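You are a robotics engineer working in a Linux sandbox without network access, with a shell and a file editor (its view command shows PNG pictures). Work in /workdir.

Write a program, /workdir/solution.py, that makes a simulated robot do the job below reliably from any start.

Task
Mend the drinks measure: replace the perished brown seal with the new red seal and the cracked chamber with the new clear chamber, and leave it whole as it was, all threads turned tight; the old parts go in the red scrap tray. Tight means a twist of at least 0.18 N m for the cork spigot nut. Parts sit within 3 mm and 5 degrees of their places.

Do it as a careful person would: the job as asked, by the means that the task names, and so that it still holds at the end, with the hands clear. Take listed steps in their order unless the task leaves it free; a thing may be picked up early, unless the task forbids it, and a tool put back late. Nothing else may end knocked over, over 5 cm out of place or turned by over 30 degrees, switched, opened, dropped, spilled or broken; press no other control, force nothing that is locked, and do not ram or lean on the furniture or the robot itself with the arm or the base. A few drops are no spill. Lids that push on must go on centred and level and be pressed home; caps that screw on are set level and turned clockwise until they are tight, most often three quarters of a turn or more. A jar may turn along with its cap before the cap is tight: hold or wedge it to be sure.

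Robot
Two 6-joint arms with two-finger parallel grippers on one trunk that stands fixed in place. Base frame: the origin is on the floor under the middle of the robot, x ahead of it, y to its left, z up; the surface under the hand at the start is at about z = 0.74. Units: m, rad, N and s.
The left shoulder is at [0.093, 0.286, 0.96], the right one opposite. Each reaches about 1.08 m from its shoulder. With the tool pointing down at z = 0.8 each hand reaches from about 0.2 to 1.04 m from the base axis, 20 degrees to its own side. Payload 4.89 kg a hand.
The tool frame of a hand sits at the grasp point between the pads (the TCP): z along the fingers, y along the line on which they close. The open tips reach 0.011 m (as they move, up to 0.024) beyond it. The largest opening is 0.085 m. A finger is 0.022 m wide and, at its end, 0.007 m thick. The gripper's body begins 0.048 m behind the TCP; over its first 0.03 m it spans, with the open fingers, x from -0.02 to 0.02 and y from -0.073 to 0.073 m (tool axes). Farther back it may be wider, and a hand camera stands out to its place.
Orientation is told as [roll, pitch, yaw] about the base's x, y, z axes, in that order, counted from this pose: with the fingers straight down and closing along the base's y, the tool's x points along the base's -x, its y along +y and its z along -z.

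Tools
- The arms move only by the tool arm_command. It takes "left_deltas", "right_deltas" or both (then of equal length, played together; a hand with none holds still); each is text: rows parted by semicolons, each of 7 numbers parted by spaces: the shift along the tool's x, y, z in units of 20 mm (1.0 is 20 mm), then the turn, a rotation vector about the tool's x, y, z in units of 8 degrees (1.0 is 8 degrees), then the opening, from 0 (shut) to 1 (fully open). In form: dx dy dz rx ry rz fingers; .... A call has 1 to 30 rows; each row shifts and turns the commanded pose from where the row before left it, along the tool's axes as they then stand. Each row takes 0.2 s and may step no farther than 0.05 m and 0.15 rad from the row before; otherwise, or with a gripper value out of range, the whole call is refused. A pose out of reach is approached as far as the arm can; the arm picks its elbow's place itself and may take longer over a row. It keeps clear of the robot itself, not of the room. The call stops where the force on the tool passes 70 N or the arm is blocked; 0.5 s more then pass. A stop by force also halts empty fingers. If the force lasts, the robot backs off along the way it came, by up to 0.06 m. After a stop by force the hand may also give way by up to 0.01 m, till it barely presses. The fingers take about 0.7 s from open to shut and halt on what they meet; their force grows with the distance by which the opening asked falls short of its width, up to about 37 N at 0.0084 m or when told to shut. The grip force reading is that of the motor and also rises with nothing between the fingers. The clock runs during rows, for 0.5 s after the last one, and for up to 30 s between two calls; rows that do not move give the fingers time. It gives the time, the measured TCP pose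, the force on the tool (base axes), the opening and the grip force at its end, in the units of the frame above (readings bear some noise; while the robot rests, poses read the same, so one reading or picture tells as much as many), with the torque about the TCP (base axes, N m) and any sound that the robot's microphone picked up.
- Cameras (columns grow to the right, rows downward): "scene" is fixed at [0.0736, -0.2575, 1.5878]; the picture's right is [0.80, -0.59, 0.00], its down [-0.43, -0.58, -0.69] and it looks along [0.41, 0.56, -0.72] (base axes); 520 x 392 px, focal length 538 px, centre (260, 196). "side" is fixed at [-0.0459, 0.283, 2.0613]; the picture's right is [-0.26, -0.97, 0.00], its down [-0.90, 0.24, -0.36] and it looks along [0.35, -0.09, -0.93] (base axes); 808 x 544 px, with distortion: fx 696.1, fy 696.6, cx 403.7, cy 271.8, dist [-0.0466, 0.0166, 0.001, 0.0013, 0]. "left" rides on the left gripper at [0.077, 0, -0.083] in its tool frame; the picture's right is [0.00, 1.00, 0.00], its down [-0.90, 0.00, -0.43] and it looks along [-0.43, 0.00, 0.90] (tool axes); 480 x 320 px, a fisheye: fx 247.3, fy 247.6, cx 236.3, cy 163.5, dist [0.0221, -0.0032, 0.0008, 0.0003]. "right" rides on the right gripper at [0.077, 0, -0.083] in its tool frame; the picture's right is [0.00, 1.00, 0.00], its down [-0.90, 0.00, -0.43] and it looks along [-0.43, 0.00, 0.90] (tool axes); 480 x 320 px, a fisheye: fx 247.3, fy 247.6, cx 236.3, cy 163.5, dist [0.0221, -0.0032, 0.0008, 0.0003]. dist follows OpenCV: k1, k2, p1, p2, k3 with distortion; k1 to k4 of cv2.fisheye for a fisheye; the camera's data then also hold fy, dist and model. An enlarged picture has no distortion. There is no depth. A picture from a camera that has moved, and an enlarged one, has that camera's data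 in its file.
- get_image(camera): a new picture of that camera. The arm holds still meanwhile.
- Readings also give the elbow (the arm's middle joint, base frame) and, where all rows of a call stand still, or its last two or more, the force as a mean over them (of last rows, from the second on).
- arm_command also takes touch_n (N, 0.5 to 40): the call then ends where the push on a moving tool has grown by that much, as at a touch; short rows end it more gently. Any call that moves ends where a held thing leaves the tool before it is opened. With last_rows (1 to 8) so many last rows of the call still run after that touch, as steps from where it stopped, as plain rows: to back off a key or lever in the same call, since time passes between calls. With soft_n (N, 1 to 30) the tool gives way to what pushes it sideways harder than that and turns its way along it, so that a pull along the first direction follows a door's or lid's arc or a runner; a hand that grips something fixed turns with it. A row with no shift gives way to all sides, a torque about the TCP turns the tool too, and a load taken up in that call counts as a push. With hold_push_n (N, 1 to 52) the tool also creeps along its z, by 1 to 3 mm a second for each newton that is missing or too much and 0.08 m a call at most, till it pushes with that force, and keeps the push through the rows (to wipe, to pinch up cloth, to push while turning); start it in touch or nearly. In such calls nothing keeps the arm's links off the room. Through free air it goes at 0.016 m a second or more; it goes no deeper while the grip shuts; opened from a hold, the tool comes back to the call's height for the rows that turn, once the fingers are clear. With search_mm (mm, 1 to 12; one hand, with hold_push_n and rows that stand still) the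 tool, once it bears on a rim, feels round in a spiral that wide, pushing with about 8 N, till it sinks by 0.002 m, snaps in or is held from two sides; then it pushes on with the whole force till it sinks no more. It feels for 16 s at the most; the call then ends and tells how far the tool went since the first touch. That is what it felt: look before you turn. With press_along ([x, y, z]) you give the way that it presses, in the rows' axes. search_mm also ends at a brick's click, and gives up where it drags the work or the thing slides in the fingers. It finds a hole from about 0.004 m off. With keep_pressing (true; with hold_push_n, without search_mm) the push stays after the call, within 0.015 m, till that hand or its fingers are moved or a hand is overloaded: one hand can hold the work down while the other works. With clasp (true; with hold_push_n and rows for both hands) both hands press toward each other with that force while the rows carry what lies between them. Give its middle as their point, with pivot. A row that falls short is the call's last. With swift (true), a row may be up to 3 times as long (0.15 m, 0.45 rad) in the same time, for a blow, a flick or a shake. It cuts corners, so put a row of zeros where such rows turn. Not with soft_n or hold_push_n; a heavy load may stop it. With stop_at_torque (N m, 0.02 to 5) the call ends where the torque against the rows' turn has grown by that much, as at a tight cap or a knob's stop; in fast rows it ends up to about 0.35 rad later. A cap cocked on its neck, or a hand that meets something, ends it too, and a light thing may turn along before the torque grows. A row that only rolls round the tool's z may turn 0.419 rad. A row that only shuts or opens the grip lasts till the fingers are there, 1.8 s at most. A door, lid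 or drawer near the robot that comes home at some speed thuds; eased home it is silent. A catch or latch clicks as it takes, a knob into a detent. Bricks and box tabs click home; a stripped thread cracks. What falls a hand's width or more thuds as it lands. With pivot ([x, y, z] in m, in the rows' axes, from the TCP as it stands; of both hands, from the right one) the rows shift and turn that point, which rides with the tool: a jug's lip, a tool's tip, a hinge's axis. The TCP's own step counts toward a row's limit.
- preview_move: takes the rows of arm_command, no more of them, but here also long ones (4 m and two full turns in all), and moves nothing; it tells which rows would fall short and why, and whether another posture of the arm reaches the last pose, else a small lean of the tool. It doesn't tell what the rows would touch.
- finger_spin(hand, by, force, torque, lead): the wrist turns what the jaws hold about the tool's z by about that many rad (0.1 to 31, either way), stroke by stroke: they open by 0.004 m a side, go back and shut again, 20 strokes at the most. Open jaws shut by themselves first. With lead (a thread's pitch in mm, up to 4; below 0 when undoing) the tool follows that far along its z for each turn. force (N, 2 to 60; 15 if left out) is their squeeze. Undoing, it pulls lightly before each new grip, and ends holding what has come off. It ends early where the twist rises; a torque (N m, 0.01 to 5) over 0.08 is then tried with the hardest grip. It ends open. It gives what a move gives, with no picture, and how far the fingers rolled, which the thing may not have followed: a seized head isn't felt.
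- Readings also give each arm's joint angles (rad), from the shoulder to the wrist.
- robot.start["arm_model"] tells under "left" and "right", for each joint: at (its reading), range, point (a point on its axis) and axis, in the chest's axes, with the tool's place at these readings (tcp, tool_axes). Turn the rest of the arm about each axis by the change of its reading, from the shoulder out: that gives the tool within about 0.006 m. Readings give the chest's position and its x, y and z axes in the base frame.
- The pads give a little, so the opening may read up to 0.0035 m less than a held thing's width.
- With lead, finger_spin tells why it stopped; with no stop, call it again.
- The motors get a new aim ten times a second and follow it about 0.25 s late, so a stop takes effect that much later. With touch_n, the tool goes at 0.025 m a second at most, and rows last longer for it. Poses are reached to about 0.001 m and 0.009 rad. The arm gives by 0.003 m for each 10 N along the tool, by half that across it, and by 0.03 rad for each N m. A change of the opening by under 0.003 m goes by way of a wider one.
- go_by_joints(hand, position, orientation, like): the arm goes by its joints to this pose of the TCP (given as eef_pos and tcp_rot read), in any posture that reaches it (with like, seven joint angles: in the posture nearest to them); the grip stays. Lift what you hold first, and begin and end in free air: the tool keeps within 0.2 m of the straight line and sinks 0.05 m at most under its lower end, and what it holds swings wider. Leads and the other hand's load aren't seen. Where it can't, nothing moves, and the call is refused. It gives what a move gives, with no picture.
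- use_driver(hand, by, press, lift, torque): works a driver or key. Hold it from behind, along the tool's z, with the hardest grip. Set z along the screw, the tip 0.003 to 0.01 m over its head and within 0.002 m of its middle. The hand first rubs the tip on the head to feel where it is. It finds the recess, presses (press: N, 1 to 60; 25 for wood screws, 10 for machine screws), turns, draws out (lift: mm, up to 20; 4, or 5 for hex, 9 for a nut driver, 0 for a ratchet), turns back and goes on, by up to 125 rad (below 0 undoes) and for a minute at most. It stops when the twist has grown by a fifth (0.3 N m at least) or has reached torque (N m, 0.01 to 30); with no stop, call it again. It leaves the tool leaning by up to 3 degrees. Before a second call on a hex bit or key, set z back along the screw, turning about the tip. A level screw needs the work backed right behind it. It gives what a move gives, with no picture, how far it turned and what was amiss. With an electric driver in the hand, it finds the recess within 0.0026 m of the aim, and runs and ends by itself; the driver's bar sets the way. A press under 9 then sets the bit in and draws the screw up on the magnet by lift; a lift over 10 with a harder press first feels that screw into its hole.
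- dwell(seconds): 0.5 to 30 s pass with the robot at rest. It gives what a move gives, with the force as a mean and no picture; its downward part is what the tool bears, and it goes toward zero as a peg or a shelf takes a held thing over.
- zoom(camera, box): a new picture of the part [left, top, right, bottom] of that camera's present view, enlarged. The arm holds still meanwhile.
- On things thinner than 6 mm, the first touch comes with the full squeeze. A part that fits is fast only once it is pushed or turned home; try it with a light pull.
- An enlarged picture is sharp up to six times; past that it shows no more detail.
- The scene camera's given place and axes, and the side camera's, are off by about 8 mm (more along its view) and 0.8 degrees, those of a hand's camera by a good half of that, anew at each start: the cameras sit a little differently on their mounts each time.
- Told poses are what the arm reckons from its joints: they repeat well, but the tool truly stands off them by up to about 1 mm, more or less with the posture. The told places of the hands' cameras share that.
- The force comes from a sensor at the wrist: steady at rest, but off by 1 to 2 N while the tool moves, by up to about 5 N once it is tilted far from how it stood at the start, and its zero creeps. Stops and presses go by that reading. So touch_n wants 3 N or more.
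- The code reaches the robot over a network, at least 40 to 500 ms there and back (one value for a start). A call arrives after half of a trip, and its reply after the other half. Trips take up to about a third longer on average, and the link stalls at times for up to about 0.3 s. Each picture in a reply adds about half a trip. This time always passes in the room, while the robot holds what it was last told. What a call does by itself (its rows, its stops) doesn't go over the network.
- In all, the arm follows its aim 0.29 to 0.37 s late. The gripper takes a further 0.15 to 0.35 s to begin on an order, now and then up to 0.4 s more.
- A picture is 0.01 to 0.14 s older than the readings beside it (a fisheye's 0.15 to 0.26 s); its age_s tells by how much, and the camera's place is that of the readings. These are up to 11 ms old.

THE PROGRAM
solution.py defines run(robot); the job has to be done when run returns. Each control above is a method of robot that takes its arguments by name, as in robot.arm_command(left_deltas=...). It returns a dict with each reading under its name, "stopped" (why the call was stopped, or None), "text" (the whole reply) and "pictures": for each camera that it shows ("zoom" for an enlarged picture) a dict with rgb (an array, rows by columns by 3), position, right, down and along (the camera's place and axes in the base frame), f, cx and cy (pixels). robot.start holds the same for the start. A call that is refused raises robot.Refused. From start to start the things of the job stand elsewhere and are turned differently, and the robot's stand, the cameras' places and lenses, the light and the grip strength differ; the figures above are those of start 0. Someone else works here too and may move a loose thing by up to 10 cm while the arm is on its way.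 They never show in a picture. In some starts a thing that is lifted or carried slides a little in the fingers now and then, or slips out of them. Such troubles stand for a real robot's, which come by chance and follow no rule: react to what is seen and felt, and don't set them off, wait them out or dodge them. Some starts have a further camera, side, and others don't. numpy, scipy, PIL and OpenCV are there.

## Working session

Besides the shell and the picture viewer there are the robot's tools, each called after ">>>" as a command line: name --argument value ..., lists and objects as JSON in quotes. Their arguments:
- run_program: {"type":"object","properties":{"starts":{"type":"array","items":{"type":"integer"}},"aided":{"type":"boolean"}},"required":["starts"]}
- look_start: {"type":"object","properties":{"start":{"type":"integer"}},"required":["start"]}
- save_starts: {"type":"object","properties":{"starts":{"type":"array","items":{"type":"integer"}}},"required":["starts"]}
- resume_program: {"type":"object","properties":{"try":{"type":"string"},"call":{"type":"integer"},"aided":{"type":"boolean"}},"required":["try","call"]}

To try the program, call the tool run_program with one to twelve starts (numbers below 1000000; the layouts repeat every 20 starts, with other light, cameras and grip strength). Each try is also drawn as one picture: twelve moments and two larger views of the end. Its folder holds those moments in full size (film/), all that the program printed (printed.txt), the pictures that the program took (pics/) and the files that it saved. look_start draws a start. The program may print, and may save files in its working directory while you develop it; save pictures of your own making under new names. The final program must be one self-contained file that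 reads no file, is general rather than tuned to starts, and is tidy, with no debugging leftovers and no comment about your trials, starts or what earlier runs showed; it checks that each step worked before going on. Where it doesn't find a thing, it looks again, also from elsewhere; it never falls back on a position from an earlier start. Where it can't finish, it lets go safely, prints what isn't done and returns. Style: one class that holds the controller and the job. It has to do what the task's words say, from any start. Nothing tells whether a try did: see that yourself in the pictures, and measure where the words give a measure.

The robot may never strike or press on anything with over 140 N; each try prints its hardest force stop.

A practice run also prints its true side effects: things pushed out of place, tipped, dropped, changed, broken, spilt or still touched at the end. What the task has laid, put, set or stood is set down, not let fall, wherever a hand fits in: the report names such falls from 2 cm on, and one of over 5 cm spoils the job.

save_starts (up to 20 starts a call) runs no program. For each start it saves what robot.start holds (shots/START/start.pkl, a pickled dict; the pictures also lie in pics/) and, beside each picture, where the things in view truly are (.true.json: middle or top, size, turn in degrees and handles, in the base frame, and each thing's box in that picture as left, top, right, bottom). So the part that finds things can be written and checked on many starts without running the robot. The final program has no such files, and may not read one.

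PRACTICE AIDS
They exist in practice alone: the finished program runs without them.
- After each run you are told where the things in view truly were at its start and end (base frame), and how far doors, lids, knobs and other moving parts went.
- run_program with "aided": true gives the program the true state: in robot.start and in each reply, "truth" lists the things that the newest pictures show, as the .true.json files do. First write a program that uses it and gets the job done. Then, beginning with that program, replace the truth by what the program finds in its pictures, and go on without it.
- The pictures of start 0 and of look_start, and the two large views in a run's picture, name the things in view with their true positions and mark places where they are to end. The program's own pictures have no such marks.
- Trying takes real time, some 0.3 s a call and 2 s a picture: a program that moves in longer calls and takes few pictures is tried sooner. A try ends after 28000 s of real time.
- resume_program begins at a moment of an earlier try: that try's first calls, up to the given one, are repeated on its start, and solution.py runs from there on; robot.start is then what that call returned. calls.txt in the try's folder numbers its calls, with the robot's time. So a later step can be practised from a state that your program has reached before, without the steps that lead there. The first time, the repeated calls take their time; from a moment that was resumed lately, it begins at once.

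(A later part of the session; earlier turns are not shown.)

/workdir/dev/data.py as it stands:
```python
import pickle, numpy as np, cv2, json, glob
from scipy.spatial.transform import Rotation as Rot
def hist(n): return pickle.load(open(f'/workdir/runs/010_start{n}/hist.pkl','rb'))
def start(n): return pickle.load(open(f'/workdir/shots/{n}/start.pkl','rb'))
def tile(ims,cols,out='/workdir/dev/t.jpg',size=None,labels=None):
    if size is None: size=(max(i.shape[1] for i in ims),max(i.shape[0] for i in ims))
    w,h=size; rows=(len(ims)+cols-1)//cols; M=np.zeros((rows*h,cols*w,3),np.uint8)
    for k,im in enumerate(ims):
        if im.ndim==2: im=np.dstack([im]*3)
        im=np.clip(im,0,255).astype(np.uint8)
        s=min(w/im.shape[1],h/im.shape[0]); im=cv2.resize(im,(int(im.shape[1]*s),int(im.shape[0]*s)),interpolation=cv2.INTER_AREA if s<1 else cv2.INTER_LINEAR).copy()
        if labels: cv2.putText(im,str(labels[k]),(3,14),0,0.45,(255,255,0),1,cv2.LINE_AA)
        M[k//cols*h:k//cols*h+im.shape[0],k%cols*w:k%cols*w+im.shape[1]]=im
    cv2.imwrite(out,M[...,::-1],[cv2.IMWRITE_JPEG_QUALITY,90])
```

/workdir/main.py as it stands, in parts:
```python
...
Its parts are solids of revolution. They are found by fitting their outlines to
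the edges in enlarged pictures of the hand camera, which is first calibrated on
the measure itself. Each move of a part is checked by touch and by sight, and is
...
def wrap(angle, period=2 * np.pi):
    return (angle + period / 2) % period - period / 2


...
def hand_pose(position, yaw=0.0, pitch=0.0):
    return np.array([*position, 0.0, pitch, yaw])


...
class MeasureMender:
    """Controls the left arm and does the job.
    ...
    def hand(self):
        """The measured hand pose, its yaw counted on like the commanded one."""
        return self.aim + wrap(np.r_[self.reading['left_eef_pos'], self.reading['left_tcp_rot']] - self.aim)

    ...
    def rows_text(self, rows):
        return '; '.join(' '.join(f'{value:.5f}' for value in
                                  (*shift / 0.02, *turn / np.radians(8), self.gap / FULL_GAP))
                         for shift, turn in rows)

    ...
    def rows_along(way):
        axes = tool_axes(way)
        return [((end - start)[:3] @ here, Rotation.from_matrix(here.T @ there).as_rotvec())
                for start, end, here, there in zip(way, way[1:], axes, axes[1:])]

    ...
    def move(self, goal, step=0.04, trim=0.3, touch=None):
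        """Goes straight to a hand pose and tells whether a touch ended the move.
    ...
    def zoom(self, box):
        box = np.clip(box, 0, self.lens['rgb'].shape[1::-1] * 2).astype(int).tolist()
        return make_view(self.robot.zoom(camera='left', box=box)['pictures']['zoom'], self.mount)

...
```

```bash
        return pose if convincing(shape, score) and self.plausible(part, views[0], pose) else None

    def guesses(self, part):
        """Places to look for a part: where it was, then near there, then all over the table."""
        axes = rest_axes(part.shape)
        if part in self.places:
            yield self.places[part]
            yield from self.candidates(part, [self.overview(self.places[part].middle)], axes)[:2]
        for yaw in (0.0, 1.2):
            yield from self.candidates(part, self.survey(yaw), axes)[:3]

    def find(self, part):
        for guess in self.guesses(part):
            pose = self.inspect(part, guess)
            if pose:
                self.places[part] = pose
                return pose
        raise LookupError(f'the {part.name} is nowhere to be seen')

    def fit_tray(self, views):
        """The tray that covers most red and least bare table in the views, or None."""
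        evidence, count = np.zeros((2, *GRID.shape[:2]), np.float32)
        for view in views:
            tint, seen = self.tints(view, TRAY_RIM)
            evidence += seen * (1.0 * (tint[..., 0] > 0.4) - (norm(tint[..., :2]) < 0.05))
            count += seen
        evidence /= np.maximum(count, 1)
        patch, fits = GRID[:81, :81], []
        for yaw in np.radians(np.arange(-90, 90, 2)):
            kernel = (tray_distance(Tray(patch[40, 40], yaw), patch) < 0).astype(np.float32)
            cover = cv2.filter2D(evidence, -1, kernel / kernel.sum(), borderType=cv2.BORDER_CONSTANT)
            fits.append((cover.max(), Tray(GRID[np.unravel_index(cover.argmax(), cover.shape)], yaw)))
        score, tray = ranked(fits)[0]
        return tray if score > 0.65 else None

    def find_tray(self):
        """Looks at the tray from over it; what lies in it goes along if it has been moved."""
        old = tray = self.tray
        for attempt in range(3):
            if tray is None:
                tray = self.fit_tray(self.survey(0.6 * attempt))
                continue
            self.travel(hand_pose([*tray.middle + [0.05, 0], self.table + 0.27]))
            tray = self.fit_tray([self.look(np.array([*tray.middle, self.table]), 0.2)])
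            if tray:
                break
        if tray is None:
            raise LookupError('the scrap tray is nowhere to be seen')
        for part, pose in self.places.items():
            if old and tray_distance(old, pose.middle) < 0 < tray_distance(tray, pose.middle) + 0.02:
                self.places[part] = Pose(pose.middle + [*tray.middle - old.middle, 0], pose.axis)
        self.tray = tray

    def fit_head(self, spot, hand, reach):
        """Sees the measure's head from a hand pose: (view, middle), or None if it is not there."""
        guess = resting(CROWN, spot, self.table + HEAD.seat)
        self.travel(hand)
        view = self.look(guess.middle, 0.04 + reach)
        score, pose = refine([view], CROWN, sweep([view], CROWN, guess, reach, 0.002)[1])
        return (view, pose.middle) if convincing(CROWN, score) and self.plausible(HEAD, view, pose) else None

    def find_measure(self):
        """Surveys the table until the measure is found, and gives the views of the survey."""
        for yaw in (0.0, 1.2):
            views = self.survey(yaw)
            self.table_hue = np.median([hues(view)[::8, ::8].reshape(-1, 3)[:2500] for view in views], (0, 1))
            for guess in self.candidates(HEAD, views, [UP])[:3]:
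                seen = self.fit_head(guess.middle, hand_pose([*guess.middle[:2], self.table + SURVEY]), 0.02)
                if seen:
                    self.rod = seen[1][:2]
                    return views
        raise LookupError('the measure is nowhere to be seen')

    def calibrate(self):
        """Finds the error of the camera's mount, and the rod, from views round the measure's head."""
        stands = ((-0.06, 0.08, 0.32, 0), (-0.06, -0.08, 0.32, 0), (0, 0, 0.3, -2), (0, 0, 0.21, -2),
                  (0, 0, 0.21, -0.7), (0, 0, 0.21, 0.7), (0, 0, 0.21, 2), (0, 0, 0.3, 2))
        sightings = [self.fit_head(self.rod, hand_pose([*self.rod + [x, y], self.table + z], yaw), 0.022)
                     for x, y, z, yaw in stands]
        sightings = [(view, view['axes'] @ (middle - view['eye'])) for view, middle in filter(None, sightings)]
        if len(sightings) < 5:
            raise LookupError('the measure could not be seen from enough sides')
        level = self.table + HEAD.seat + height(CROWN) / 2

        def misfit(unknown):
            mount, middle, scale = unknown[:6], [*unknown[6:8], level], unknown[8]
            errors = [mount[:2] / 0.005, mount[2:] / 0.01, [scale / 0.01]]
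            for view, seen in sightings:
                view = make_view(view, mount)
                error = view['axes'] @ (middle - view['eye']) - seen * (1 + scale)
                errors.append((error - 0.8 * unit(seen) * (error @ unit(seen))) / 0.0003)
            return np.concatenate(errors)

        solution = least_squares(misfit, np.r_[self.mount, self.rod, 0], x_scale=0.001, loss='soft_l1').x
        self.mount, self.rod = solution[:6], solution[6:8]

    def feel_height(self):
        """Touches the chrome top beside the nut, which settles all heights, the camera's too."""
        expected = hand_pose([*self.rod, self.table + NUT.seat + FINGER_REACH])
        self.travel(expected)
        self.fingers(0.036)
        if not self.move(expected - RISE * 0.02, step=0.002, touch=3):
            raise LookupError('the top of the measure could not be felt')
        error = self.hand()[2] - expected[2]
        self.table += error
        self.mount[:3] += make_view(self.lens, np.zeros(6))['axes'] @ UP * error
        self.lift()

    def check_hold(self):
        """Sees how the held part sits in the fingers by now."""
        part, hand = self.held, self.hand()
        shape, axes = part.shape, tool_axes(hand)
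        guess = Pose(hand[:3] + axes @ self.hold.middle, axes @ self.hold.axis)
        views = [self.look(guess.middle, 0.048)]
        fits, plane = [refine(views, shape, guess)], np.c_[axes.T[::2], np.zeros((2, 3))]
        for turn in (0, -0.15, 0.15, -0.35, 0.35):
            turned = Pose(guess.middle, Rotation.from_rotvec(turn * axes[:, 1]).apply(guess.axis))
            _, pose = sweep(views, shape, turned, 0.012, 0.002, plane)
            score, pose = refine(views, shape, pose, [axes[:, 1]] if turn else [])
            fits.append((score - (0.06 if turn else 0.02), pose))
        score, pose = ranked(fits)[0]
        if convincing(shape, score + 0.08):
            self.hold = Pose((pose.middle - hand[:3]) @ axes, pose.axis @ axes)

    # ------------------------------------------------------------ planning

    def relief(self):
        """Heights over the table of the measure's stand and of the clutter, taken to rise inward."""
        inward = cv2.distanceTransform(self.clutter.astype(np.uint8), cv2.DIST_L2, 3) * CELL
        from_rod = norm(GRID - self.rod)
        heights = np.select([from_rod < 0.052, from_rod < 0.075], [NEW_SEAL.seat, 0.007],
                            np.minimum(0.01 + 1.7 * inward, 0.27))
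        return heights * self.clutter

    def obstacles(self, but):
        """Heights over the table of all things but one part."""
        heights, from_tray = self.relief(), tray_distance(self.tray, GRID)
        heights[from_tray < 0] = TRAY_RIM
        heights[from_tray < -0.006] = TRAY_FLOOR
        heights[norm(GRID - self.rod) < 0.005] = ROD_TIP
        for part, pose in self.places.items():
            if part != but:
                radius = width(part.shape) / 2 + norm(pose.axis[:2]) * height(part.shape) / 3
                summit = pose.middle[2] + depth(part.shape, -pose.axis) - self.table
                heights = np.maximum(heights, summit * (norm(GRID - pose.middle[:2]) < radius))
        return heights.astype(np.float32)

    def choose(self, part, options):
        """Of (cost, hand pose) options, the best one that the arm reaches and that keeps the hand clear."""
        heights, points = self.obstacles(part), hand_points(width(part.shape) + 0.012)
        margins = [(weight, cv2.dilate(heights, cv2.getStructuringElement(cv2.MORPH_ELLIPSE, (size, size))))
                   for weight, size in ((4, 1), (1, 5), (0.15, 9))]

        def total(option):
            cost, hand = option
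            body = hand[:3] + points @ tool_axes(hand).T
            cost += sum(5 * (abs(wrap(hand[5] - other[5], np.pi)) < 0.3 and norm((hand - other)[:3]) < 0.01)
                        for other in self.blocked)
            return cost + sum(weight * np.sqrt(np.sum(body[:, 2] - self.table < on_grid(layer, body)))
                              for weight, layer in margins)

        for _, hand in sorted(options, key=total)[:25]:
            if abs(hand[4]) < 0.1 or self.reachable(hand):
                return hand
        raise RuntimeError('there is no way for the hand')

    @staticmethod
    def grasp(part, pose, yaw, pitch):
        """The hand pose that has the pads on the part and their ends just over its support."""
        shape, axes = part.shape, tool_axes(hand_pose(UP, yaw, pitch))
        reach = FINGER_REACH + (0.036 - width(shape)) * 0.11
        taken = pose.middle + pose.axis * (shape.hold / 1000 - height(shape) / 2)
        position = taken - axes[:, 2] * (reach - 0.008)
        lowest = position[2] - reach * np.cos(pitch) - 0.011 * abs(np.sin(pitch))
        short = pose.middle[2] - depth(shape, pose.axis) + 0.0025 - lowest
        return hand_pose(position + UP * max(short, 0), yaw, pitch)

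    def plan_grasp(self, part, pose):
        """A grasp across the part's axis from which the wrist can stand the part upright."""
        bearing = np.arctan2(pose.axis[1], pose.axis[0])
        yaws = [*np.linspace(-2.2, 2.2, 23), bearing, wrap(bearing + np.pi)]
        options = []
        for yaw, pitch in itertools.product(yaws, np.radians(np.arange(-50, 66, 5))):
            if abs(pose.axis @ heading(yaw + np.pi / 2)) < 0.07 and abs(yaw) < 2.4:
                tilt = np.arctan2(pose.axis @ heading(yaw), pose.axis[2])
                needed = wrap(pitch - tilt, np.pi if part.shape.clear else 2 * np.pi)
                lacking = 0 if part in SCRAP else abs(needed - np.clip(needed, -0.55, 0.95))
                cost = 0.3 * abs(yaw) + 3 * abs(pitch) + 12 * lacking
                options.append((cost, self.grasp(part, pose, yaw, pitch)))
        return self.choose(part, options)

    def lean(self):
        """The held part's tilt when the hand points straight down."""
        axis = self.hold.axis
        return wrap(np.arctan2(-axis[0], -axis[2]), np.pi if self.held.shape.clear else 2 * np.pi)

    def placing(self, spot, floor, yaw, pitch):
        """The hand pose at which the held part touches the floor at a spot."""
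        axes = tool_axes(hand_pose(UP, yaw, pitch))
        pose = resting(self.held.shape, spot, floor, axes @ self.hold.axis)
        return hand_pose(pose.middle - axes @ self.hold.middle, yaw, pitch)

    def free_spots(self, part):
        """Roomy spots of bare table, with a cost that grows away from the measure."""
        room = cv2.distanceTransform((self.obstacles(part) == 0).astype(np.uint8), cv2.DIST_L2, 3) * CELL
        costs = 10 * norm(GRID - self.rod + [0.05, 0]) + 100 * np.maximum(0.065 - room, 0)
        spots = []
        while len(spots) < 8:
            cell = np.unravel_index(costs.argmin(), costs.shape)
            spots.append((costs[cell], GRID[cell]))
            costs[norm(GRID - GRID[cell]) < 0.04] = np.inf
        return spots

    # ------------------------------------------------------------ handling

    def on_rod(self, pose):
        return norm(pose.middle[:2] - self.rod) < 0.003 and pose.axis[2] > np.cos(0.07)

    def pick(self, part):
        shape, pose = part.shape, self.find(part)
        goal = self.plan_grasp(part, pose)
        self.travel(goal)
        self.fingers(width(shape) + 0.014)
        self.move(goal + RISE * min(0.06, self.aim[2] - goal[2]))
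        self.blocked.append(goal)
        self.lower(goal)
        self.blocked.pop()
        score, seen = refine([self.look(pose.middle, 0.048)], shape, pose)
        if not convincing(shape, score + 0.05) or norm(seen.middle - pose.middle) > 0.004:
            raise RuntimeError('it is no longer between the fingers')
        self.fingers(0)
        if abs(self.reading['left_finger_gap'] - width(shape)) > 0.003:
            self.fingers(width(shape) + 0.014)
            raise RuntimeError('the fingers did not close on it properly')
        hand = self.hand()
        self.hold = Pose((pose.middle - hand[:3]) @ tool_axes(hand) * [1, 0, 1], pose.axis @ tool_axes(hand))
        self.held = part
        if part is NUT and self.on_rod(pose):
            self.unscrew()
        self.lift()

    def release(self):
        part, hand = self.held, self.hand()
        self.places[part] = Pose(hand[:3] + tool_axes(hand) @ self.hold.middle, tool_axes(hand) @ self.hold.axis)
        self.held = None
        self.fingers(width(part.shape) + 0.012)
        self.lift()

    def set_down(self, spot, floor, yaw, pitch):
        """Sets the held part down, and lets go only once it bears on the floor."""
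        self.travel(self.placing(spot, floor, yaw, pitch))
        self.check_hold()
        goal = self.placing(spot, floor, yaw, pitch)
        self.move(goal + RISE * 0.06)
        self.move(goal + RISE * 0.006, step=0.005, touch=4) or self.move(goal - RISE * 0.008, step=0.002, touch=3)
        if abs(self.hand()[2] - goal[2]) > 0.005:
            raise RuntimeError('it did not come to rest at the height expected')
        self.release()

    def park(self, part):
        """Stands the held part on a free spot of the table, as upright as the wrist allows."""
        self.check_hold()
        lean, options = self.lean(), {}
        pitches = [-lean] if abs(lean) < 0.3 else [np.clip(-lean, -most, most) for most in np.arange(0.4, 1.2, 0.07)]
        for (cost, spot), yaw, pitch in itertools.product(self.free_spots(part), np.linspace(-2, 2, 11), set(pitches)):
            hand = self.placing(spot, self.table, yaw, pitch)
            options[tuple(hand)] = (cost + 0.3 * abs(yaw) + 12 * abs(lean + pitch), spot)
        hand = self.choose(part, [(cost, np.array(hand)) for hand, (cost, _) in options.items()])
        self.set_down(options[tuple(hand)][1], self.table, hand[5], hand[4])

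    def put_aside(self, part):
        self.park(part)
        if self.find(part).middle[2] > self.table + 0.035:
            raise RuntimeError('it is not on the table')

    def scrap(self, part):
        """Lays the held part in the emptier half of the tray."""
        tray = self.tray
        others = [pose.middle[:2] for other, pose in self.places.items() if other != part and other in SCRAP]
        spots = [tray.middle + side * 0.03 * heading(tray.yaw)[:2] for side in (1, -1)]
        spot = max(spots, key=lambda spot: min(norm(np.array(others) - spot)))
        floor = self.table + TRAY_FLOOR
        options = [(0.3 * abs(yaw), self.placing(spot, floor, yaw, 0.0))
                   for yaw in wrap(tray.yaw + np.arange(8) * np.pi / 4) if abs(yaw) < 2.3]
        self.set_down(spot, floor, self.choose(part, options)[5], 0.0)
        self.find_tray()
        if not self.in_tray(part):
            raise RuntimeError('it is not in the tray')

    def in_tray(self, part):
        pose = self.find(part)
        bottom = pose.middle[2] - depth(part.shape, pose.axis) - self.table
        return tray_distance(self.tray, pose.middle) < -0.015 and bottom < TRAY_FLOOR + 0.006

    def line_up(self, level, yaw=0.0):
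        """Brings the held part over the rod, and gives the hand pose that has its foot at a level."""
        floor = self.table + level
        if abs(self.lean()) < 0.1:
            self.travel(self.placing(self.rod, floor, yaw, 0.0))
            self.check_hold()
        goal = self.placing(self.rod, floor, yaw, -self.lean())
        proper = self.grasp(self.held, resting(self.held.shape, self.rod, floor), yaw, 0.0)
        if abs(self.lean()) > 0.1 or norm((goal - proper)[:2]) > 0.007 or not -0.0015 < (goal - proper)[2] < 0.006:
            raise RuntimeError('it needs a fresh grip')
        return goal

    def push_home(self, goal):
        """Lowers the held part to its seat, giving way to what guides it from the side."""
        idle = self.force()
        for _ in range(8):
            if not self.move(goal + RISE * 0.003, step=0.004, trim=0, touch=5):
                self.move(goal - RISE * 0.005, step=0.002, trim=0, touch=5)
            if self.hand()[2] < goal[2] + 0.0025:
                return
            side = (self.force() - idle)[:2]
            goal[:2] += np.clip(side / 3000, -0.001, 0.001)
            self.move(goal + RISE * (self.aim[2] - goal[2] + 0.0005), trim=0)
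        raise RuntimeError('it does not go down to its seat')

    def fit(self, part):
        """Slides the held part down the rod onto the parts under it."""
        goal = self.line_up(part.seat)
        self.lower(goal + RISE * (0.009 if part.shape.clear else ROD_TIP - part.seat + 0.002))
        self.push_home(goal)
        self.release()
        self.check_seated(part)

    def check_seated(self, part):
        pose = self.find(part)
        if not self.on_rod(pose) or abs(pose.middle[2] - height(part.shape) / 2 - self.table - part.seat) > 0.0025:
            raise RuntimeError('it is not on its seat')

    def nut_is_caught(self):
        """Tries the gripped nut with a light pull; if the thread holds it, the hand goes back."""
        start = self.aim
        caught = self.move(start + RISE * 0.007, step=0.0015, trim=0, touch=5)
        if caught:
            self.move(start, trim=0)
        return caught

    def regrip_nut(self, wrist):
        self.fingers(width(SPIGOT) + 0.011)
        self.twist(self.wrist() - wrist)
        self.fingers(0)

    def unscrew(self):
        for stroke in range(12):
            if stroke:
                self.regrip_nut(-WRIST_RANGE)
            self.twist(self.wrist() - WRIST_RANGE, LEAD)
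            if not self.nut_is_caught():
                return
        self.release()
        raise RuntimeError('it does not come off')

    def screw_on(self, part):
        """Starts the held nut on the rod, runs it down and turns it tight."""
        goal = self.line_up(THREAD_START, self.aim[5] + WRIST_RANGE - self.wrist())
        self.lower(goal + RISE * 0.004)
        self.push_home(goal)
        self.twist(self.wrist() + WRIST_RANGE, LEAD)
        if not self.nut_is_caught():
            raise RuntimeError('the thread did not catch')
        try:
            self.tighten()
        finally:
            if self.held:
                self.release()
        self.check_seated(part)

    def tighten(self):
        for _ in range(14):
            self.regrip_nut(WRIST_RANGE)
            idle = self.torque()
            if self.twist(2 * WRIST_RANGE - 1.5 * (self.aim[2] < self.snug_height()), LEAD, stop_at_torque=0.14):
                twists = []
                while self.wrist() > -WRIST_RANGE and len(twists) < 14 and (len(twists) < 3 or twists[-1] > 0.07):
                    self.twist(0.13)
                    twists.append(abs(self.torque() - idle))
                    if twists[-1] > TIGHT or (len(twists) > 9 and min(twists[-4:]) > 0.8 * TIGHT):
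                        return
        raise RuntimeError('it does not get tight')

    def snug_height(self):
        return self.table + NUT.seat + 0.028

    # ------------------------------------------------------------ the job

    def transfer(self, part, place):
        """Takes a part from wherever it is to where place puts it, trying again after mishaps."""
        self.blocked = []
        for _ in range(8):
            try:
                if self.held:
                    self.lift()
                    self.park(part)
                if part in SCRAP:
                    self.find_tray()
                self.pick(part)
                return place(part)
            except RuntimeError as mishap:
                print(f'{part.name}: {mishap}')
        raise RuntimeError(f'the {part.name} could not be moved')

    def take_stock(self):
        """Moves the right hand aside and finds the measure, the tray and the new parts."""
        self.robot.arm_command(right_deltas='; '.join(['0 -2.2 0 0 0 0 1'] * 7))
        views = self.find_measure()
        self.calibrate()
        self.feel_height()
        views = [make_view(view, self.mount) for view in views]
        for part in (NUT, TOP, OLD_CHAMBER, OLD_SEAL):
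            self.places[part] = resting(part.shape, self.rod, self.table + part.seat)
        self.map_clutter(views)
        self.tray = self.fit_tray(views)
        self.find_tray()
        self.clutter &= tray_distance(self.tray, GRID) > 0.012
        for part in (NEW_SEAL, NEW_CHAMBER):
            for guess in self.candidates(part, views, [UP])[:1]:
                self.places[part] = guess
            self.clutter &= norm(GRID - self.find(part).middle[:2]) > 0.03

    def check_scrap(self):
        self.find_tray()
        for part in SCRAP:
            if not self.in_tray(part):
                self.transfer(part, self.scrap)

    def withdraw(self):
        """Puts down what is still held and leaves the hand open, high over the table."""
        for _ in range(3):
            try:
                if self.held:
                    self.lift()
                    self.park(self.held)
                self.lift(self.table + SURVEY)
                return self.fingers(FULL_GAP)
            except (RuntimeError, self.robot.Refused) as mishap:
                print(f'withdrawing: {mishap}')

    def run(self):
        steps = [('find the measure, the tray and the new parts', self.take_stock),
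                 ('take off the nut', self.transfer, NUT, self.put_aside),
                 ('take off the chrome top', self.transfer, TOP, self.put_aside),
                 ('scrap the cracked chamber', self.transfer, OLD_CHAMBER, self.scrap),
                 ('scrap the perished seal', self.transfer, OLD_SEAL, self.scrap),
                 ('fit the new seal', self.transfer, NEW_SEAL, self.fit),
                 ('fit the new chamber', self.transfer, NEW_CHAMBER, self.fit),
                 ('fit the chrome top', self.transfer, TOP, self.fit),
                 ('screw the nut tight', self.transfer, NUT, self.screw_on),
                 ('check the scrap tray', self.check_scrap)]
        try:
            while steps:
                _, action, *arguments = steps[0]
                action(*arguments)
                steps.pop(0)
            print('The measure is mended.')
        except (RuntimeError, LookupError, self.robot.Refused) as trouble:
            print(f'Stopped: {trouble}. Not done: {"; ".join(step[0] for step in steps)}.')
        self.withdraw()


def run(robot):
    MeasureMender(robot).run()
E
cat > dev/log.py <<'E'


# ---- dev only
import sys, time, traceback, pickle
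np.set_printoptions(precision=4, suppress=True, linewidth=200)
_log = open('log.txt', 'w')
def L(*a): print(*a, file=_log, flush=True)
def _wrapm(name, after):
    f = getattr(MeasureMender, name)
    def g(s, *a, **k):
        r = f(s, *a, **k); after(s, r, *a, **k); return r
    setattr(MeasureMender, name, g)
def _t(s): return f"t={s.reading['time']:.0f}"
_last = {}
_conv = convincing
def convincing(shape, score): _last['score'] = round(float(score), 2); return _conv(shape, score)
_wrapm('inspect', lambda s, r, part, guess: L(_t(s), 'inspect', part.name, guess.middle, '->', r and (r.middle, r.axis), _last['score']))
_wrapm('fit_head', lambda s, r, *a: L(_t(s), 'head', r and r[1], _last['score']))
_wrapm('calibrate', lambda s, r: L(_t(s), 'cal', s.mount, s.rod))
_wrapm('feel_height', lambda s, r: L(_t(s), 'table', s.table, s.mount))
_wrapm('find_tray', lambda s, r: L(_t(s), 'tray', s.tray))
_wrapm('check_hold', lambda s, r: L(_t(s), 'hold', s.held.name, s.hold.middle, round(np.degrees(s.lean()), 1), _last['score'], s.reading['left_finger_gap']))
_wrapm('choose', lambda s, r, part, o: L(_t(s), 'choose', r, len(o)))
_wrapm('candidates', lambda s, r, part, *a: L(_t(s), 'cands', part.name, *[p.middle.round(3) for p in r[:4]]))
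_wrapm('torque', lambda s, r: L(_t(s), 'torque', round(r, 3), s.wrist(), s.force()))
_wrapm('pick', lambda s, r, part: L(_t(s), 'picked', part.name, s.hold.middle, _last['score']))
_wrapm('twist', lambda s, r, a, lead=0, **k: lead and L(_t(s), 'twist', round(a, 2), r, s.hand()[:3], s.force(), s.reading['left_torque'][2]))
_wrapm('move', lambda s, r, goal, step=0.04, trim=0.3, touch=None: touch and (r or trim != 0.3) and L(_t(s), '  move', 'TOUCH' if r else '', goal[:3], 'err', ((s.hand() - goal)[:5] * 1e3).round(1), s.force()))
def run(robot):
    t0 = time.time(); m = None
    try:
        m = (globals().get('Dev') or MeasureMender)(robot); m.run()
    except Exception: traceback.print_exc(file=sys.stdout)
    print('sim', m.reading['time'], 'real', round(time.time() - t0), 'cpu', round(time.process_time()))
    pickle.dump({k: getattr(m, k) for k in ('clutter', 'mount', 'rod', 'table', 'table_hue')}, open('state.pkl', 'wb'))
E
cat main.py dev/log.py > solution.py; python -c "import solution" && rm log.txt; wc -l main.py
```

```text
971 main.py
```

>>> run_program --starts '[7]'

```text
start 7: the program ran to its end; ended at 528 s after 248 calls; force stops 0; side effects: none; picture: runs/011_start7/film.png
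truly, at the start (base frame, m): new red seal middle [0.519, 0.075, 0.747], turned -148.0 degrees; new clear chamber middle [0.371, 0.293, 0.764], turned -65.0 degrees; chrome chamber top middle [0.502, 0.26, 0.863], turned -90.0 degrees; cork spigot nut middle [0.502, 0.26, 0.891], turned -90.0 degrees; perished brown seal middle [0.502, 0.26, 0.813], turned -90.0 degrees; cracked chamber middle [0.502, 0.26, 0.838], turned -90.0 degrees; red scrap tray top [0.523, 0.45, 0.744], turned -83.0 degrees; black thumb nut middle [0.452, 0.0, 0.747], turned -90.0 degrees; blue trolley deck middle [0.557, -0.08, 0.752], turned -93.0 degrees; black thumb nut middle [0.452, -0.052, 0.747], turned -90.0 degrees; yellow cup peg middle [0.352, -0.013, 0.774], turned -90.0 degrees; red scrap tray middle [0.523, 0.45, 0.752], turned -83.0 degrees; yellow cup peg middle [0.352, -0.045, 0.774], turned -90.0 degrees; measure leaflet middle [0.791, 0.229, 0.873], turned -102.0 degrees; black thumb nut middle [0.452, -0.104, 0.747], turned -90.0 degrees; yellow cup peg middle [0.352, -0.077, 0.774], turned -90.0 degrees
truly, at the end (base frame, m): new red seal middle [0.519, 0.075, 0.747], turned -148.0 degrees; new clear chamber middle [0.371, 0.293, 0.764], turned -65.0 degrees; chrome chamber top middle [0.441, 0.146, 0.747], turned -91.0 degrees; cork spigot nut middle [0.399, 0.214, 0.76], turned 48.0 degrees; perished brown seal middle [0.502, 0.26, 0.813], turned -90.0 degrees; cracked chamber middle [0.554, 0.453, 0.768], turned -82.0 degrees; red scrap tray top [0.523, 0.45, 0.744], turned -83.0 degrees; red scrap tray middle [0.523, 0.45, 0.752], turned -83.0 degrees; measure leaflet middle [0.791, 0.229, 0.873], turned -102.0 degrees; black thumb nut middle [0.452, 0.0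, 0.747], turned -90.0 degrees; yellow cup peg middle [0.352, -0.013, 0.774], turned -90.0 degrees; black thumb nut middle [0.452, -0.052, 0.747], turned -90.0 degrees; trolley leaflet middle [0.766, -0.295, 0.873], turned -90.0 degrees; yellow cup peg middle [0.352, -0.045, 0.774], turned -90.0 degrees; blue trolley deck middle [0.557, -0.08, 0.752], turned -93.0 degrees; small wooden peg block middle [0.352, -0.045, 0.747], turned -90.0 degrees
perished seal: the hand caught on something while rising
perished seal: the hand caught on something while rising
perished seal: the hand caught on something while rising
perished seal: the hand caught on something while rising
perished seal: the hand caught on something while rising
perished seal: the hand caught on something while rising
perished seal: the hand caught on something while rising
perished seal: the hand caught on something while rising
Stopped: the perished seal could not be moved. Not done: scrap the perished seal; fit the new seal; fit the new chamber; fit the chrome top; screw the nut tight; check the scrap tray.
withdrawing: the hand caught on something while rising
withdrawing: the hand caught on something while rising
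withdrawing: the hand caught on something while rising
sim 528.0 real 921 cpu 104
```

```bash
cd /workdir; cut -c1-190 runs/011_start7/log.txt | head -110
```

```text
t=28 cands head of the measure [0.495 0.26  0.892] [ 0.337 -0.145  0.882] [ 0.334 -0.036  0.889] [ 0.649 -0.169  0.882]
t=33 head [0.4958 0.2602 0.8904] 0.7
t=37 head [0.4969 0.26   0.8893] 0.75
t=40 head [0.4967 0.2616 0.8883] 0.73
t=46 head [0.5048 0.2624 0.8878] 0.78
t=51 head [0.5052 0.2635 0.8896] 0.76
t=54 head [0.4978 0.2642 0.89  ] 0.75
t=59 head [0.4951 0.2566 0.8899] 0.72
t=62 head [0.5018 0.2523 0.8902] 0.75
t=66 head [0.5017 0.2527 0.8909] 0.73
t=66 cal [-0.0021  0.0054  0.0062  0.0078  0.0007  0.0034] [0.501  0.2588]
t=82   move TOUCH [0.501  0.2588 0.8742] err [ 0.7  0.2 19.9  2.  -2. ] [0.1 0.3 0.3]
t=85   move  [0.501  0.2588 0.9449] err [ 0.2 -0.  -0.2  1.8 -1.8] [-0.1  0.1  0. ]
t=85 table 0.7398999999999998 [-0.0021  0.0054  0.0063  0.0078  0.0007  0.0034]
t=90 tray Tray(middle=array([0.5225, 0.4475]), yaw=np.float64(0.13962634015954636))
t=90 cands new seal [0.518 0.074 0.745] [0.592 0.422 0.744] [0.485 0.423 0.748] [0.481 0.37  0.752]
t=102 inspect new seal [0.5183 0.0737 0.7455] -> (array([0.5182, 0.0743, 0.7469]), array([0., 0., 1.])) 0.85
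t=102 cands new chamber [0.519 0.074 0.746] [0.369 0.293 0.769] [0.508 0.271 0.781] [ 0.558 -0.08   0.76 ]
t=110 inspect new chamber [0.5185 0.0739 0.7457] -> None 0.53
t=116 cands new chamber [0.517 0.074 0.75 ] [0.516 0.076 0.755] [0.718 0.015 0.765] [0.561 0.046 0.777]
t=133 inspect new chamber [0.5165 0.0741 0.75  ] -> None 0.53
t=139 inspect new chamber [0.5159 0.076  0.7551] -> None 0.52
t=166 cands new chamber [0.519 0.074 0.747] [0.373 0.288 0.769] [0.518 0.069 0.76 ] [0.507 0.271 0.783]
t=205 inspect new chamber [0.5186 0.0742 0.7467] -> None 0.53
t=213 inspect new chamber [0.3728 0.2876 0.7691] -> (array([0.3696, 0.2919, 0.7639]), array([0., 0., 1.])) 0.7
t=220 inspect cork spigot nut [0.501  0.2588 0.8914] -> (array([0.5013, 0.2589, 0.8908]), array([0., 0., 1.])) 0.71
t=220 choose [0.5013 0.2589 0.8969 0.     0.     0.    ] 576
t=230   move  [0.5013 0.2589 0.9029] err [0.2 0.3 0.  0.  0. ] [ 0.   0.  -0.1]
t=231   move  [0.5013 0.2589 0.8999] err [ 0.4  0.3 -0.2  0.   0. ] [0.3 0.1 0.2]
t=233   move  [0.5013 0.2589 0.8969] err [-0.6 -0.4 -0.1  0.   0. ] [ 0.1 -0.3  0. ]
t=238 twist -2.74 False [0.5024 0.2597 0.8975] [5.1 0.9 0. ] -0.04
t=239   move TOUCH [0.501  0.2587 0.9044] err [ 1.4  1.  -6.9  4.   0. ] [ 3.6  2.4 -0.1]
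t=253 twist -5.59 False [0.501  0.2602 0.8987] [0.3 4.3 0.2] -0.03
t=254   move TOUCH [0.501  0.2587 0.9055] err [ 0.1  1.5 -6.8 -7.  -4. ] [-2.2  3.2  0.8]
t=266 twist -5.6 False [0.5004 0.2604 0.9   ] [-2.8  7.4  1.1] -0.02
t=268   move TOUCH [0.501  0.2587 0.9066] err [-0.6  1.7 -6.6  0.  -9. ] [-2.7  3.2  0.4]
t=280 twist -5.61 False [0.5008 0.2602 0.9006] [0.2 3.3 0. ] -0.01
t=282   move TOUCH [0.501  0.2587 0.9077] err [-0.2  1.5 -7.1 -3.  -5. ] [ 0.3  0.3 -0.1]
t=294 twist -5.6 False [0.5008 0.2603 0.902 ] [0.1 3.9 0. ] -0.03
t=296   move TOUCH [0.501  0.2587 0.9088] err [-0.1  1.6 -6.8 -3.  -5. ] [ 0.2  4.1 -0.3]
t=308 twist -5.61 False [0.5009 0.2601 0.9028] [0.3 2.7 0. ] -0.03
t=310   move TOUCH [0.501  0.2587 0.91  ] err [-0.1  1.4 -7.2 -2.  -5. ] [ 0.8  4.4 -0.5]
t=322 twist -5.61 False [0.5006 0.2597 0.9043] [0.6 2.7 0.1] 0.0
t=325   move  [0.501  0.2587 0.9111] err [-0.  -0.4  0.4 -6.  -2. ] [ 0.1  0.2 -0.3]
t=326   move  [0.501  0.2587 0.9203] err [ 0.1 -0.1  0.5 -6.  -3. ] [ 0.   0.  -0.3]
t=326 picked cork spigot nut [-0.0006 -0.      0.0063] 0.73
t=326 hold cork spigot nut [-0.0005  0.0008  0.0066] 0.0 0.67 0.028
t=326 choose [ 0.3995  0.2117  0.767   0.     -0.      0.    ] 88
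t=332 hold cork spigot nut [-0.0002 -0.0009  0.0074] 0.0 0.7 0.0272
t=341   move TOUCH [0.3998 0.2134 0.7598] err [-0.5  0.2  6.2  2.   0. ] [-0.1  0.2  0.4]
t=352   move  [0.3998 0.2134 0.9449] err [-0.2  0.2  1.2  1.7  0. ] [ 0.   0.2 -0.3]
t=357 inspect cork spigot nut [0.3995 0.2127 0.7586] -> (array([0.3975, 0.2127, 0.7603]), array([0., 0., 1.])) 0.79
t=364 inspect chrome top [0.501  0.2588 0.8634] -> (array([0.501 , 0.259 , 0.8636]), array([0., 0., 1.])) 0.74
t=364 choose [0.501  0.259  0.8847 0.     0.     0.    ] 576
t=374   move  [0.501  0.259  0.8907] err [ 0.3 -0.1  0.8  0.   0. ] [ 0.1 -0.3  0.2]
t=376   move  [0.501  0.259  0.8877] err [ 0.2 -0.3 -0.2  0.   2. ] [ 0.1 -0.1  0.4]
t=377   move  [0.501  0.259  0.8847] err [-0.   0.1  0.4  2.   2. ] [0.3 0.  0.1]
t=383   move  [0.501  0.259  0.9228] err [-0.7  0.2 -0.1  1.  -1. ] [ 0.2  0.3 -0.4]
t=383 picked chrome top [-0.0001 -0.      0.0218] 0.8
t=383 hold chrome top [-0.0006 -0.001   0.0226] 0.1 0.77 0.0461
t=383 choose [ 0.4394  0.146   0.77    0.     -0.002   0.    ] 88
t=386 hold chrome top [-0.0009 -0.0009  0.0225] 0.1 0.79 0.0461
t=394   move TOUCH [0.4391 0.1459 0.7619] err [ 0.6 -0.2  7.6  4.  -7. ] [ 0.6 -0.6 -0.2]
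t=405   move  [0.4392 0.1458 0.9449] err [-0.3 -0.6  1.3  2.6 -7.2] [-0.2 -0.1 -0.6]
t=411 inspect chrome top [0.4408 0.1449 0.747 ] -> (array([0.4396, 0.1448, 0.7465]), array([0., 0., 1.])) 0.77
t=418 tray Tray(middle=array([0.5225, 0.4475]), yaw=np.float64(0.13962634015954636))
t=427 inspect cracked chamber [0.501  0.2588 0.8379] -> (array([0.501 , 0.2589, 0.838 ]), array([0., 0., 1.])) 0.57
t=427 choose [0.501  0.2589 0.8553 0.     0.     0.    ] 576
t=437   move  [0.501  0.2589 0.8613] err [0.3 0.5 0.7 0.  2. ] [ 0.4 -0.2  0. ]
t=439   move  [0.501  0.2589 0.8583] err [-0.3 -0.3  0.2  0.   2. ] [-0.2  0.   0.4]
t=440   move  [0.501  0.2589 0.8553] err [ 0.2  0.3 -0.1  0.   2. ] [-0.1 -0.1  0. ]
t=448   move  [0.5011 0.259  0.9349] err [-0.9  0.2  0.2  3.  -3. ] [ 0.2  0.2 -0.5]
t=448 picked cracked chamber [ 0.0003 -0.      0.0174] 0.55
t=448 choose [0.5525 0.4517 0.7854 0.     0.     0.1396] 6
t=450 hold cracked chamber [ 0.0003 -0.0009  0.0177] 0.1 0.64 0.044
t=458   move TOUCH [0.5523 0.4526 0.7777] err [ 0.9 -0.   8.  -0.  -5. ] [ 0.6 -0.1 -0.4]
t=469   move  [0.5524 0.4526 0.9449] err [ 0.3 -0.3  0.6 -1.7 -4.2] [ 0.1 -0.2 -0.6]
t=472 tray Tray(middle=array([0.5225, 0.45  ]), yaw=np.float64(0.13962634015954636))
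t=480 inspect cracked chamber [0.5532 0.4517 0.768 ] -> (array([0.553 , 0.4514, 0.7684]), array([0., 0., 1.])) 0.67
t=486 tray Tray(middle=array([0.5225, 0.4475]), yaw=np.float64(0.13962634015954636))
t=495 inspect perished seal [0.501  0.2588 0.8129] -> (array([0.5011, 0.2588, 0.8071]), array([ 0.,  0., -1.])) 0.61
t=495 choose [ 0.5119  0.2542  0.8244  0.      0.9599 -0.4   ] 576
t=507   move  [0.5119 0.2542 0.8304] err [ 0.1  0.2  0.3 -5.  -1.9] [-4.1 -2.3  0.2]
t=508   move  [0.5119 0.2542 0.8274] err [ 0.2 -0.1  0.4  2.   5.1] [-4.1 -2.5  0. ]
t=510   move  [0.5119 0.2542 0.8244] err [ 0.2 -0.   0.6  7.  -4.9] [-4.  -2.5 -0.2]
t=514   move TOUCH [0.512  0.2542 0.9222] err [  0.8   1.  -97.1   7.5  -4.5] [-1.   0.9 -0.2]
t=516   move TOUCH [0.512  0.2542 0.9222] err [  0.8   1.  -97.1   6.5  -6.5] [-0.2  1.6  0.2]
t=517   move TOUCH [0.512  0.2542 0.9222] err [  0.8   1.  -97.1   8.5  -6.5] [-0.3  1.  -0.2]
t=518   move TOUCH [0.512  0.2542 0.9222] err [  0.7   1.  -97.1   9.5  -8.5] [-0.4  1.3  0. ]
t=520   move TOUCH [0.512  0.2542 0.9222] err [  0.8   1.  -97.1  10.5  -6.5] [1.2 2.4 0. ]
t=521   move TOUCH [0.512  0.2542 0.9222] err [  0.7   1.  -97.1  10.5  -7.5] [0.3 0.7 0.1]
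t=522   move TOUCH [0.512  0.2542 0.9222] err [  0.8   0.9 -97.1  10.5  -5.5] [ 0.5  1.8 -0.3]
t=524   move TOUCH [0.512  0.2542 0.9222] err [  0.7   1.  -97.1  10.5  -9.5] [-1.1  1.6 -0.1]
t=525   move TOUCH [0.512  0.2542 0.9222] err [  0.7   0.9 -97.1  10.5  -6.5] [-0.7  1.2 -0.5]
t=527   move TOUCH [0.512  0.2542 0.9222] err [  0.7   1.  -97.1  10.5 -11.5] [ 1.   2.2 -0.4]
t=528   move TOUCH [0.512  0.2542 0.9222] err [  0.7   1.  -97.1  10.5  -7.5] [-0.3  0.5 -0.5]
```

```bash
cd /workdir; python - <<'E'
import sys; sys.path.insert(0,'dev')
from data import *; from vis import *
for n in (7,15):
    for e in hist(n)[:22:2]:
        p,R=e['pose']; c=e['pic']
        print(n,e['tag'],np.round(R.T@(c['position']-p)*1e3,2),np.round(R.T@c['along'],4),np.round(np.arctan2(-R[0,1],R[1,1]),2))
E
ls runs/011_start7/pics | wc -l;  ls runs/011_start7/pics | sed -n 40,70p | grep png | tr '\n' ' '; tail -3 runs/011_start7/calls.txt
```

```text
7 cal [ 7.77e+01  7.00e-02 -8.30e+01] [-0.4313 -0.0071  0.9022] 0.0
7 cal [ 76.87  -1.13 -82.29] [-0.4334  0.0017  0.9012] -0.9
7 cal [ 77.14  -1.31 -83.16] [-4.309e-01 -6.000e-04  9.025e-01] -1.7
7 cal [ 77.23   1.19 -82.9 ] [-0.4282 -0.003   0.9037] 1.7
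7 survey [ 78.01   0.32 -83.16] [-0.4282 -0.0025  0.9038] 0.9
7 after_nut [ 77.64  -0.71 -83.06] [-4.304e-01 -9.000e-04  9.027e-01] 0.0
7 held_top [ 7.723e+01 -5.000e-02 -8.305e+01] [-0.4301 -0.0026  0.9028] 0.0
7 over_oc [ 77.74  -0.64 -82.76] [-0.4304 -0.0023  0.9027] 0.0
7 tray_oc [ 77.84  -0.6  -82.7 ] [-0.4316 -0.002   0.902 ] 0.12
7 over_os [ 7.742e+01  6.000e-02 -8.281e+01] [-0.431  -0.0052  0.9023] 0.0
7 tray_os [ 77.81  -0.63 -83.04] [-0.4305 -0.0024  0.9025] 0.12
15 cal [ 76.73  -0.37 -82.96] [-0.4314 -0.0044  0.9022] 0.0
15 cal [ 75.96  -0.58 -82.6 ] [-0.4324  0.0023  0.9017] -0.9
15 cal [ 7.613e+01  6.000e-02 -8.245e+01] [-0.431   0.002   0.9024] -1.7
15 cal [ 77.72   0.35 -82.47] [-0.43   -0.0034  0.9028] 1.7
15 survey [ 77.44  -0.66 -82.65] [-0.4309 -0.0024  0.9025] 0.9
15 after_nut [ 76.43  -1.25 -82.66] [-0.4308 -0.0013  0.9025] -0.0
15 held_top [ 76.9   -0.71 -82.8 ] [-0.4318 -0.002   0.902 ] -0.0
15 over_oc [ 76.5   -0.85 -82.4 ] [-4.319e-01  9.000e-04  9.019e-01] -0.0
15 tray_oc [ 76.42  -0.99 -82.7 ] [-0.4328 -0.001   0.9015] -0.29
15 over_os [ 76.8   -0.87 -83.  ] [-0.43   -0.0018  0.9028] -0.0
15 tray_os [ 76.47  -1.18 -82.69] [-4.316e-01  6.000e-04  9.020e-01] -0.3
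140
045_zoom.png 048_zoom.png 051_zoom.png 062_zoom.png 066_zoom.png 069_zoom.png 071_zoom.png 074_zoom.png 078_zoom.png 082_zoom.png 084_zoom.png 087_zoom.png 089_zoom.png 093_zoom.png 095_zoom.png 098_zoom.png 246 525.2 s arm_command
247 526.6 s arm_command
248 528.0 s arm_command
```

```bash
cd /workdir; cat > dev/e7.py <<'E'

def run(robot):
    import time
    np.set_printoptions(precision=1, suppress=True, linewidth=200)
    m = MeasureMender(robot); L = m.lens
    A0 = np.array([[0,1,0],[-0.9026,0,-0.4305],[-0.4305,0,0.9026]])
    robot.arm_command(right_deltas='; '.join(['0 -2.2 0 0 0 0 1'] * 7))
    def rep(tag, goal):
        t=time.time(); c = robot.zoom(camera='left', box=[200,100,216,116])['pictures']['zoom']; t=time.time()-t
        A = np.array([c['right'], c['down'], c['along']]); R = A.T @ A0
        p = c['position'] - R @ [0.077, 0, -0.083]; e = Rotation.from_matrix(R @ np.diag([-1.,1,-1])).as_euler('xyz')
        cam = wrap(np.r_[p, e] - goal); told = wrap(m.hand() - goal)
        print(tag, 'cam-cmd', cam * 1e3, 'told-cam', (told - cam) * 1e3, c['rgb'].shape[0], round(t,1))
    g = hand_pose([0.38, 0.25, 0.95])
    m.move(g, trim=0); rep('go  ', g)
    for i in range(2): m.reading = robot.dwell(seconds=0.5); rep('dwell', g)
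    for d in ([0,0,-.03],[0,0,-.003],[0,0,-.003],[0,0,-.003],[.0003,0,0],[.0003,0,0],[.0003,0,0],[-.0003,0,0],[-.0003,0,0],[-.0003,0,0],[0,.0003,0],[0,.0003,0],[0,.0003,0],[0,-.0003,0],[0,-.0003,0],[0,-.0003,0],[0,0,-.03],[0,0,0.05],[0,-.1,0],[0,0,-.03],[0,.1,.03],[0,0,-.03]):
        g = g + np.r_[d, 0, 0, 0]; m.move(g, trim=0); rep(str(np.array(d)*1e3), g)
    m.aim = g
    for goal in (hand_pose([0.36, 0.25, 0.8], 1.57, 0.9), hand_pose([0.36, 0.25, 0.8], 0, 1.1), hand_pose([0.2, 0.35, 0.8], 0, -1.1), hand_pose([0.9, 0.25, 0.8], 0, 1.1)):
        way = np.linspace(m.aim, goal, 8); r = robot.preview_move(left_deltas=m.rows_text(m.rows_along(way))); print({k: v for k, v in r.items() if k != 'pictures'})
E
cat main.py dev/e7.py > solution.py
```

```text
(no output)
```

>>> run_program --starts '[7]'

```text
start 7: the program ran to its end; ended at 58 s after 57 calls; force stops 0; side effects: none; picture: runs/012_start7/film.png
truly, at the start (base frame, m): new red seal middle [0.519, 0.075, 0.747], turned -148.0 degrees; new clear chamber middle [0.371, 0.293, 0.764], turned -65.0 degrees; chrome chamber top middle [0.502, 0.26, 0.863], turned -90.0 degrees; cork spigot nut middle [0.502, 0.26, 0.891], turned -90.0 degrees; perished brown seal middle [0.502, 0.26, 0.813], turned -90.0 degrees; cracked chamber middle [0.502, 0.26, 0.838], turned -90.0 degrees; red scrap tray top [0.523, 0.45, 0.744], turned -83.0 degrees; black thumb nut middle [0.452, 0.0, 0.747], turned -90.0 degrees; blue trolley deck middle [0.557, -0.08, 0.752], turned -93.0 degrees; black thumb nut middle [0.452, -0.052, 0.747], turned -90.0 degrees; yellow cup peg middle [0.352, -0.013, 0.774], turned -90.0 degrees; red scrap tray middle [0.523, 0.45, 0.752], turned -83.0 degrees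; yellow cup peg middle [0.352, -0.045, 0.774], turned -90.0 degrees; measure leaflet middle [0.791, 0.229, 0.873], turned -102.0 degrees; black thumb nut middle [0.452, -0.104, 0.747], turned -90.0 degrees; yellow cup peg middle [0.352, -0.077, 0.774], turned -90.0 degrees
truly, at the end (base frame, m): new red seal middle [0.519, 0.075, 0.747], turned -148.0 degrees; new clear chamber middle [0.371, 0.293, 0.764], turned -65.0 degrees; chrome chamber top middle [0.502, 0.26, 0.863], turned -90.0 degrees; cork spigot nut middle [0.502, 0.26, 0.891], turned -90.0 degrees; perished brown seal middle [0.502, 0.26, 0.813], turned -90.0 degrees; cracked chamber middle [0.502, 0.26, 0.838], turned -90.0 degrees; red scrap tray top [0.523, 0.45, 0.744], turned -83.0 degrees; red scrap tray middle [0.523, 0.45, 0.752], turned -83.0 degrees; yellow cup peg middle [0.352, -0.013, 0.774], turned -90.0 degrees; black thumb nut middle [0.452, 0.0, 0.747], turned -90.0 degrees; yellow cup peg middle [0.352, -0.045, 0.774], turned -90.0 degrees; small wooden peg block middle [0.352, -0.045, 0.747], turned -90.0 degrees; trolley leaflet middle [0.766, -0.295, 0.873], turned -90.0 degrees; black thumb nut middle [0.452, -0.052, 0.747], turned -90.0 degrees; yellow cup peg middle [0.352, -0.077, 0.774], turned -90.0 degrees; black axle plate middle [0.472, -0.295, 0.768], turned -90.0 degrees
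7 0.1 1.8 1.  0.2] 480 2.2
[-0.3  0.   0. ] cam-cmd [ 0.7 -0.6 -0.5 -1.8 -0.9 -0.2] told-cam [0.6 0.7 0.1 1.8 0.9 0.2] 480 1.6
[-0.3  0.   0. ] cam-cmd [-0.4 -0.6 -0.4 -2.1 -0.8  0.2] told-cam [ 0.7  0.9 -0.2  2.1  0.8 -0.2] 480 1.6
[-0.3  0.   0. ] cam-cmd [-0.1 -0.6 -0.3 -2.2 -0.8  0.2] told-cam [ 0.7  0.9 -0.3  2.2  0.8 -0.2] 480 2.1
[0.  0.3 0. ] cam-cmd [-0.1 -0.9 -0.3 -2.1 -0.8  0.2] told-cam [ 0.7  0.9 -0.3  2.1  0.8 -0.2] 480 1.8
[0.  0.3 0. ] cam-cmd [-0.1 -1.2 -0.3 -2.2 -0.8  0.2] told-cam [ 0.7  0.9 -0.3  2.2  0.8 -0.2] 480 1.5
[0.  0.3 0. ] cam-cmd [-0.1 -1.5 -0.3 -2.1 -0.8  0.2] told-cam [ 0.7  0.9 -0.3  2.1  0.8 -0.2] 480 2.4
[ 0.  -0.3  0. ] cam-cmd [-0.1 -1.2 -0.3 -2.2 -0.8  0.2] told-cam [ 0.7  0.9 -0.3  2.2  0.8 -0.2] 480 1.8
[ 0.  -0.3  0. ] cam-cmd [-0.1 -0.9 -0.3 -2.1 -0.8  0.2] told-cam [ 0.7  0.9 -0.3  2.1  0.8 -0.2] 480 1.6
[ 0.  -0.3  0. ] cam-cmd [-0.1 -0.6 -0.3 -2.2 -0.8  0.2] told-cam [ 0.7  0.9 -0.3  2.2  0.8 -0.2] 480 2.2
[  0.   0. -30.] cam-cmd [ 0.3 -0.6  0.2 -2.3 -1.   0.1] told-cam [ 0.8  0.8  0.2  2.3  1.  -0.1] 480 1.9
[ 0.  0. 50.] cam-cmd [-0.3 -0.9 -0.5 -2.2 -0.7  0.2] told-cam [ 0.3  1.3 -0.1  2.2  0.7 -0.2] 480 1.7
[   0. -100.    0.] cam-cmd [-0.4 -0.6 -0.3 -1.9 -0.5 -0.3] told-cam [0.7 0.6 0.4 1.9 0.5 0.3] 480 2.4
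[  0.   0. -30.] cam-cmd [-0.  -0.6 -0.5 -1.9 -0.7  0. ] told-cam [ 0.7  0.7  0.1  1.9  0.7 -0. ] 480 1.5
[  0. 100.  30.] cam-cmd [-0.1 -0.6 -0.4 -2.1 -0.9 -0.1] told-cam [0.8 0.9 0.2 2.1 0.9 0.1] 480 2.0
[  0.   0. -30.] cam-cmd [-0.3 -0.3 -0.5 -2.4 -1.   0.1] told-cam [ 0.8  0.8  0.3  2.4  1.  -0.1] 480 2.6
{'stopped': None, 'text': 'every row is in reach', 'every row is in reach': ''}
{'stopped': None, 'text': 'every row is in reach', 'every row is in reach': ''}
{'stopped': None, 'text': "left hand would fall short: row 3, 4, 5, 6, 7 (row 3: the arm would meet the robot's body; short by 0.033 m and 0.14 rad; no clear posture reaches the last pose from here)", 'left hand would fall short': "row 3, 4, 5, 6, 7 (row 3: the arm would meet the robot's body; short by 0.033 m and 0.14 rad; no clear posture reaches the last pose from here)"}
{'stopped': None, 'text': 'left hand would fall short: row 6, 7 (row 6: joint 3 at its end (1 is at the shoulder); short by 0.068 m and 0.14 rad; no clear posture reaches the last pose from here)', 'left hand would fall short': 'row 6, 7 (row 6: joint 3 at its end (1 is at the shoulder); short by 0.068 m and 0.14 rad; no clear posture reaches the last pose from here)'}
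```

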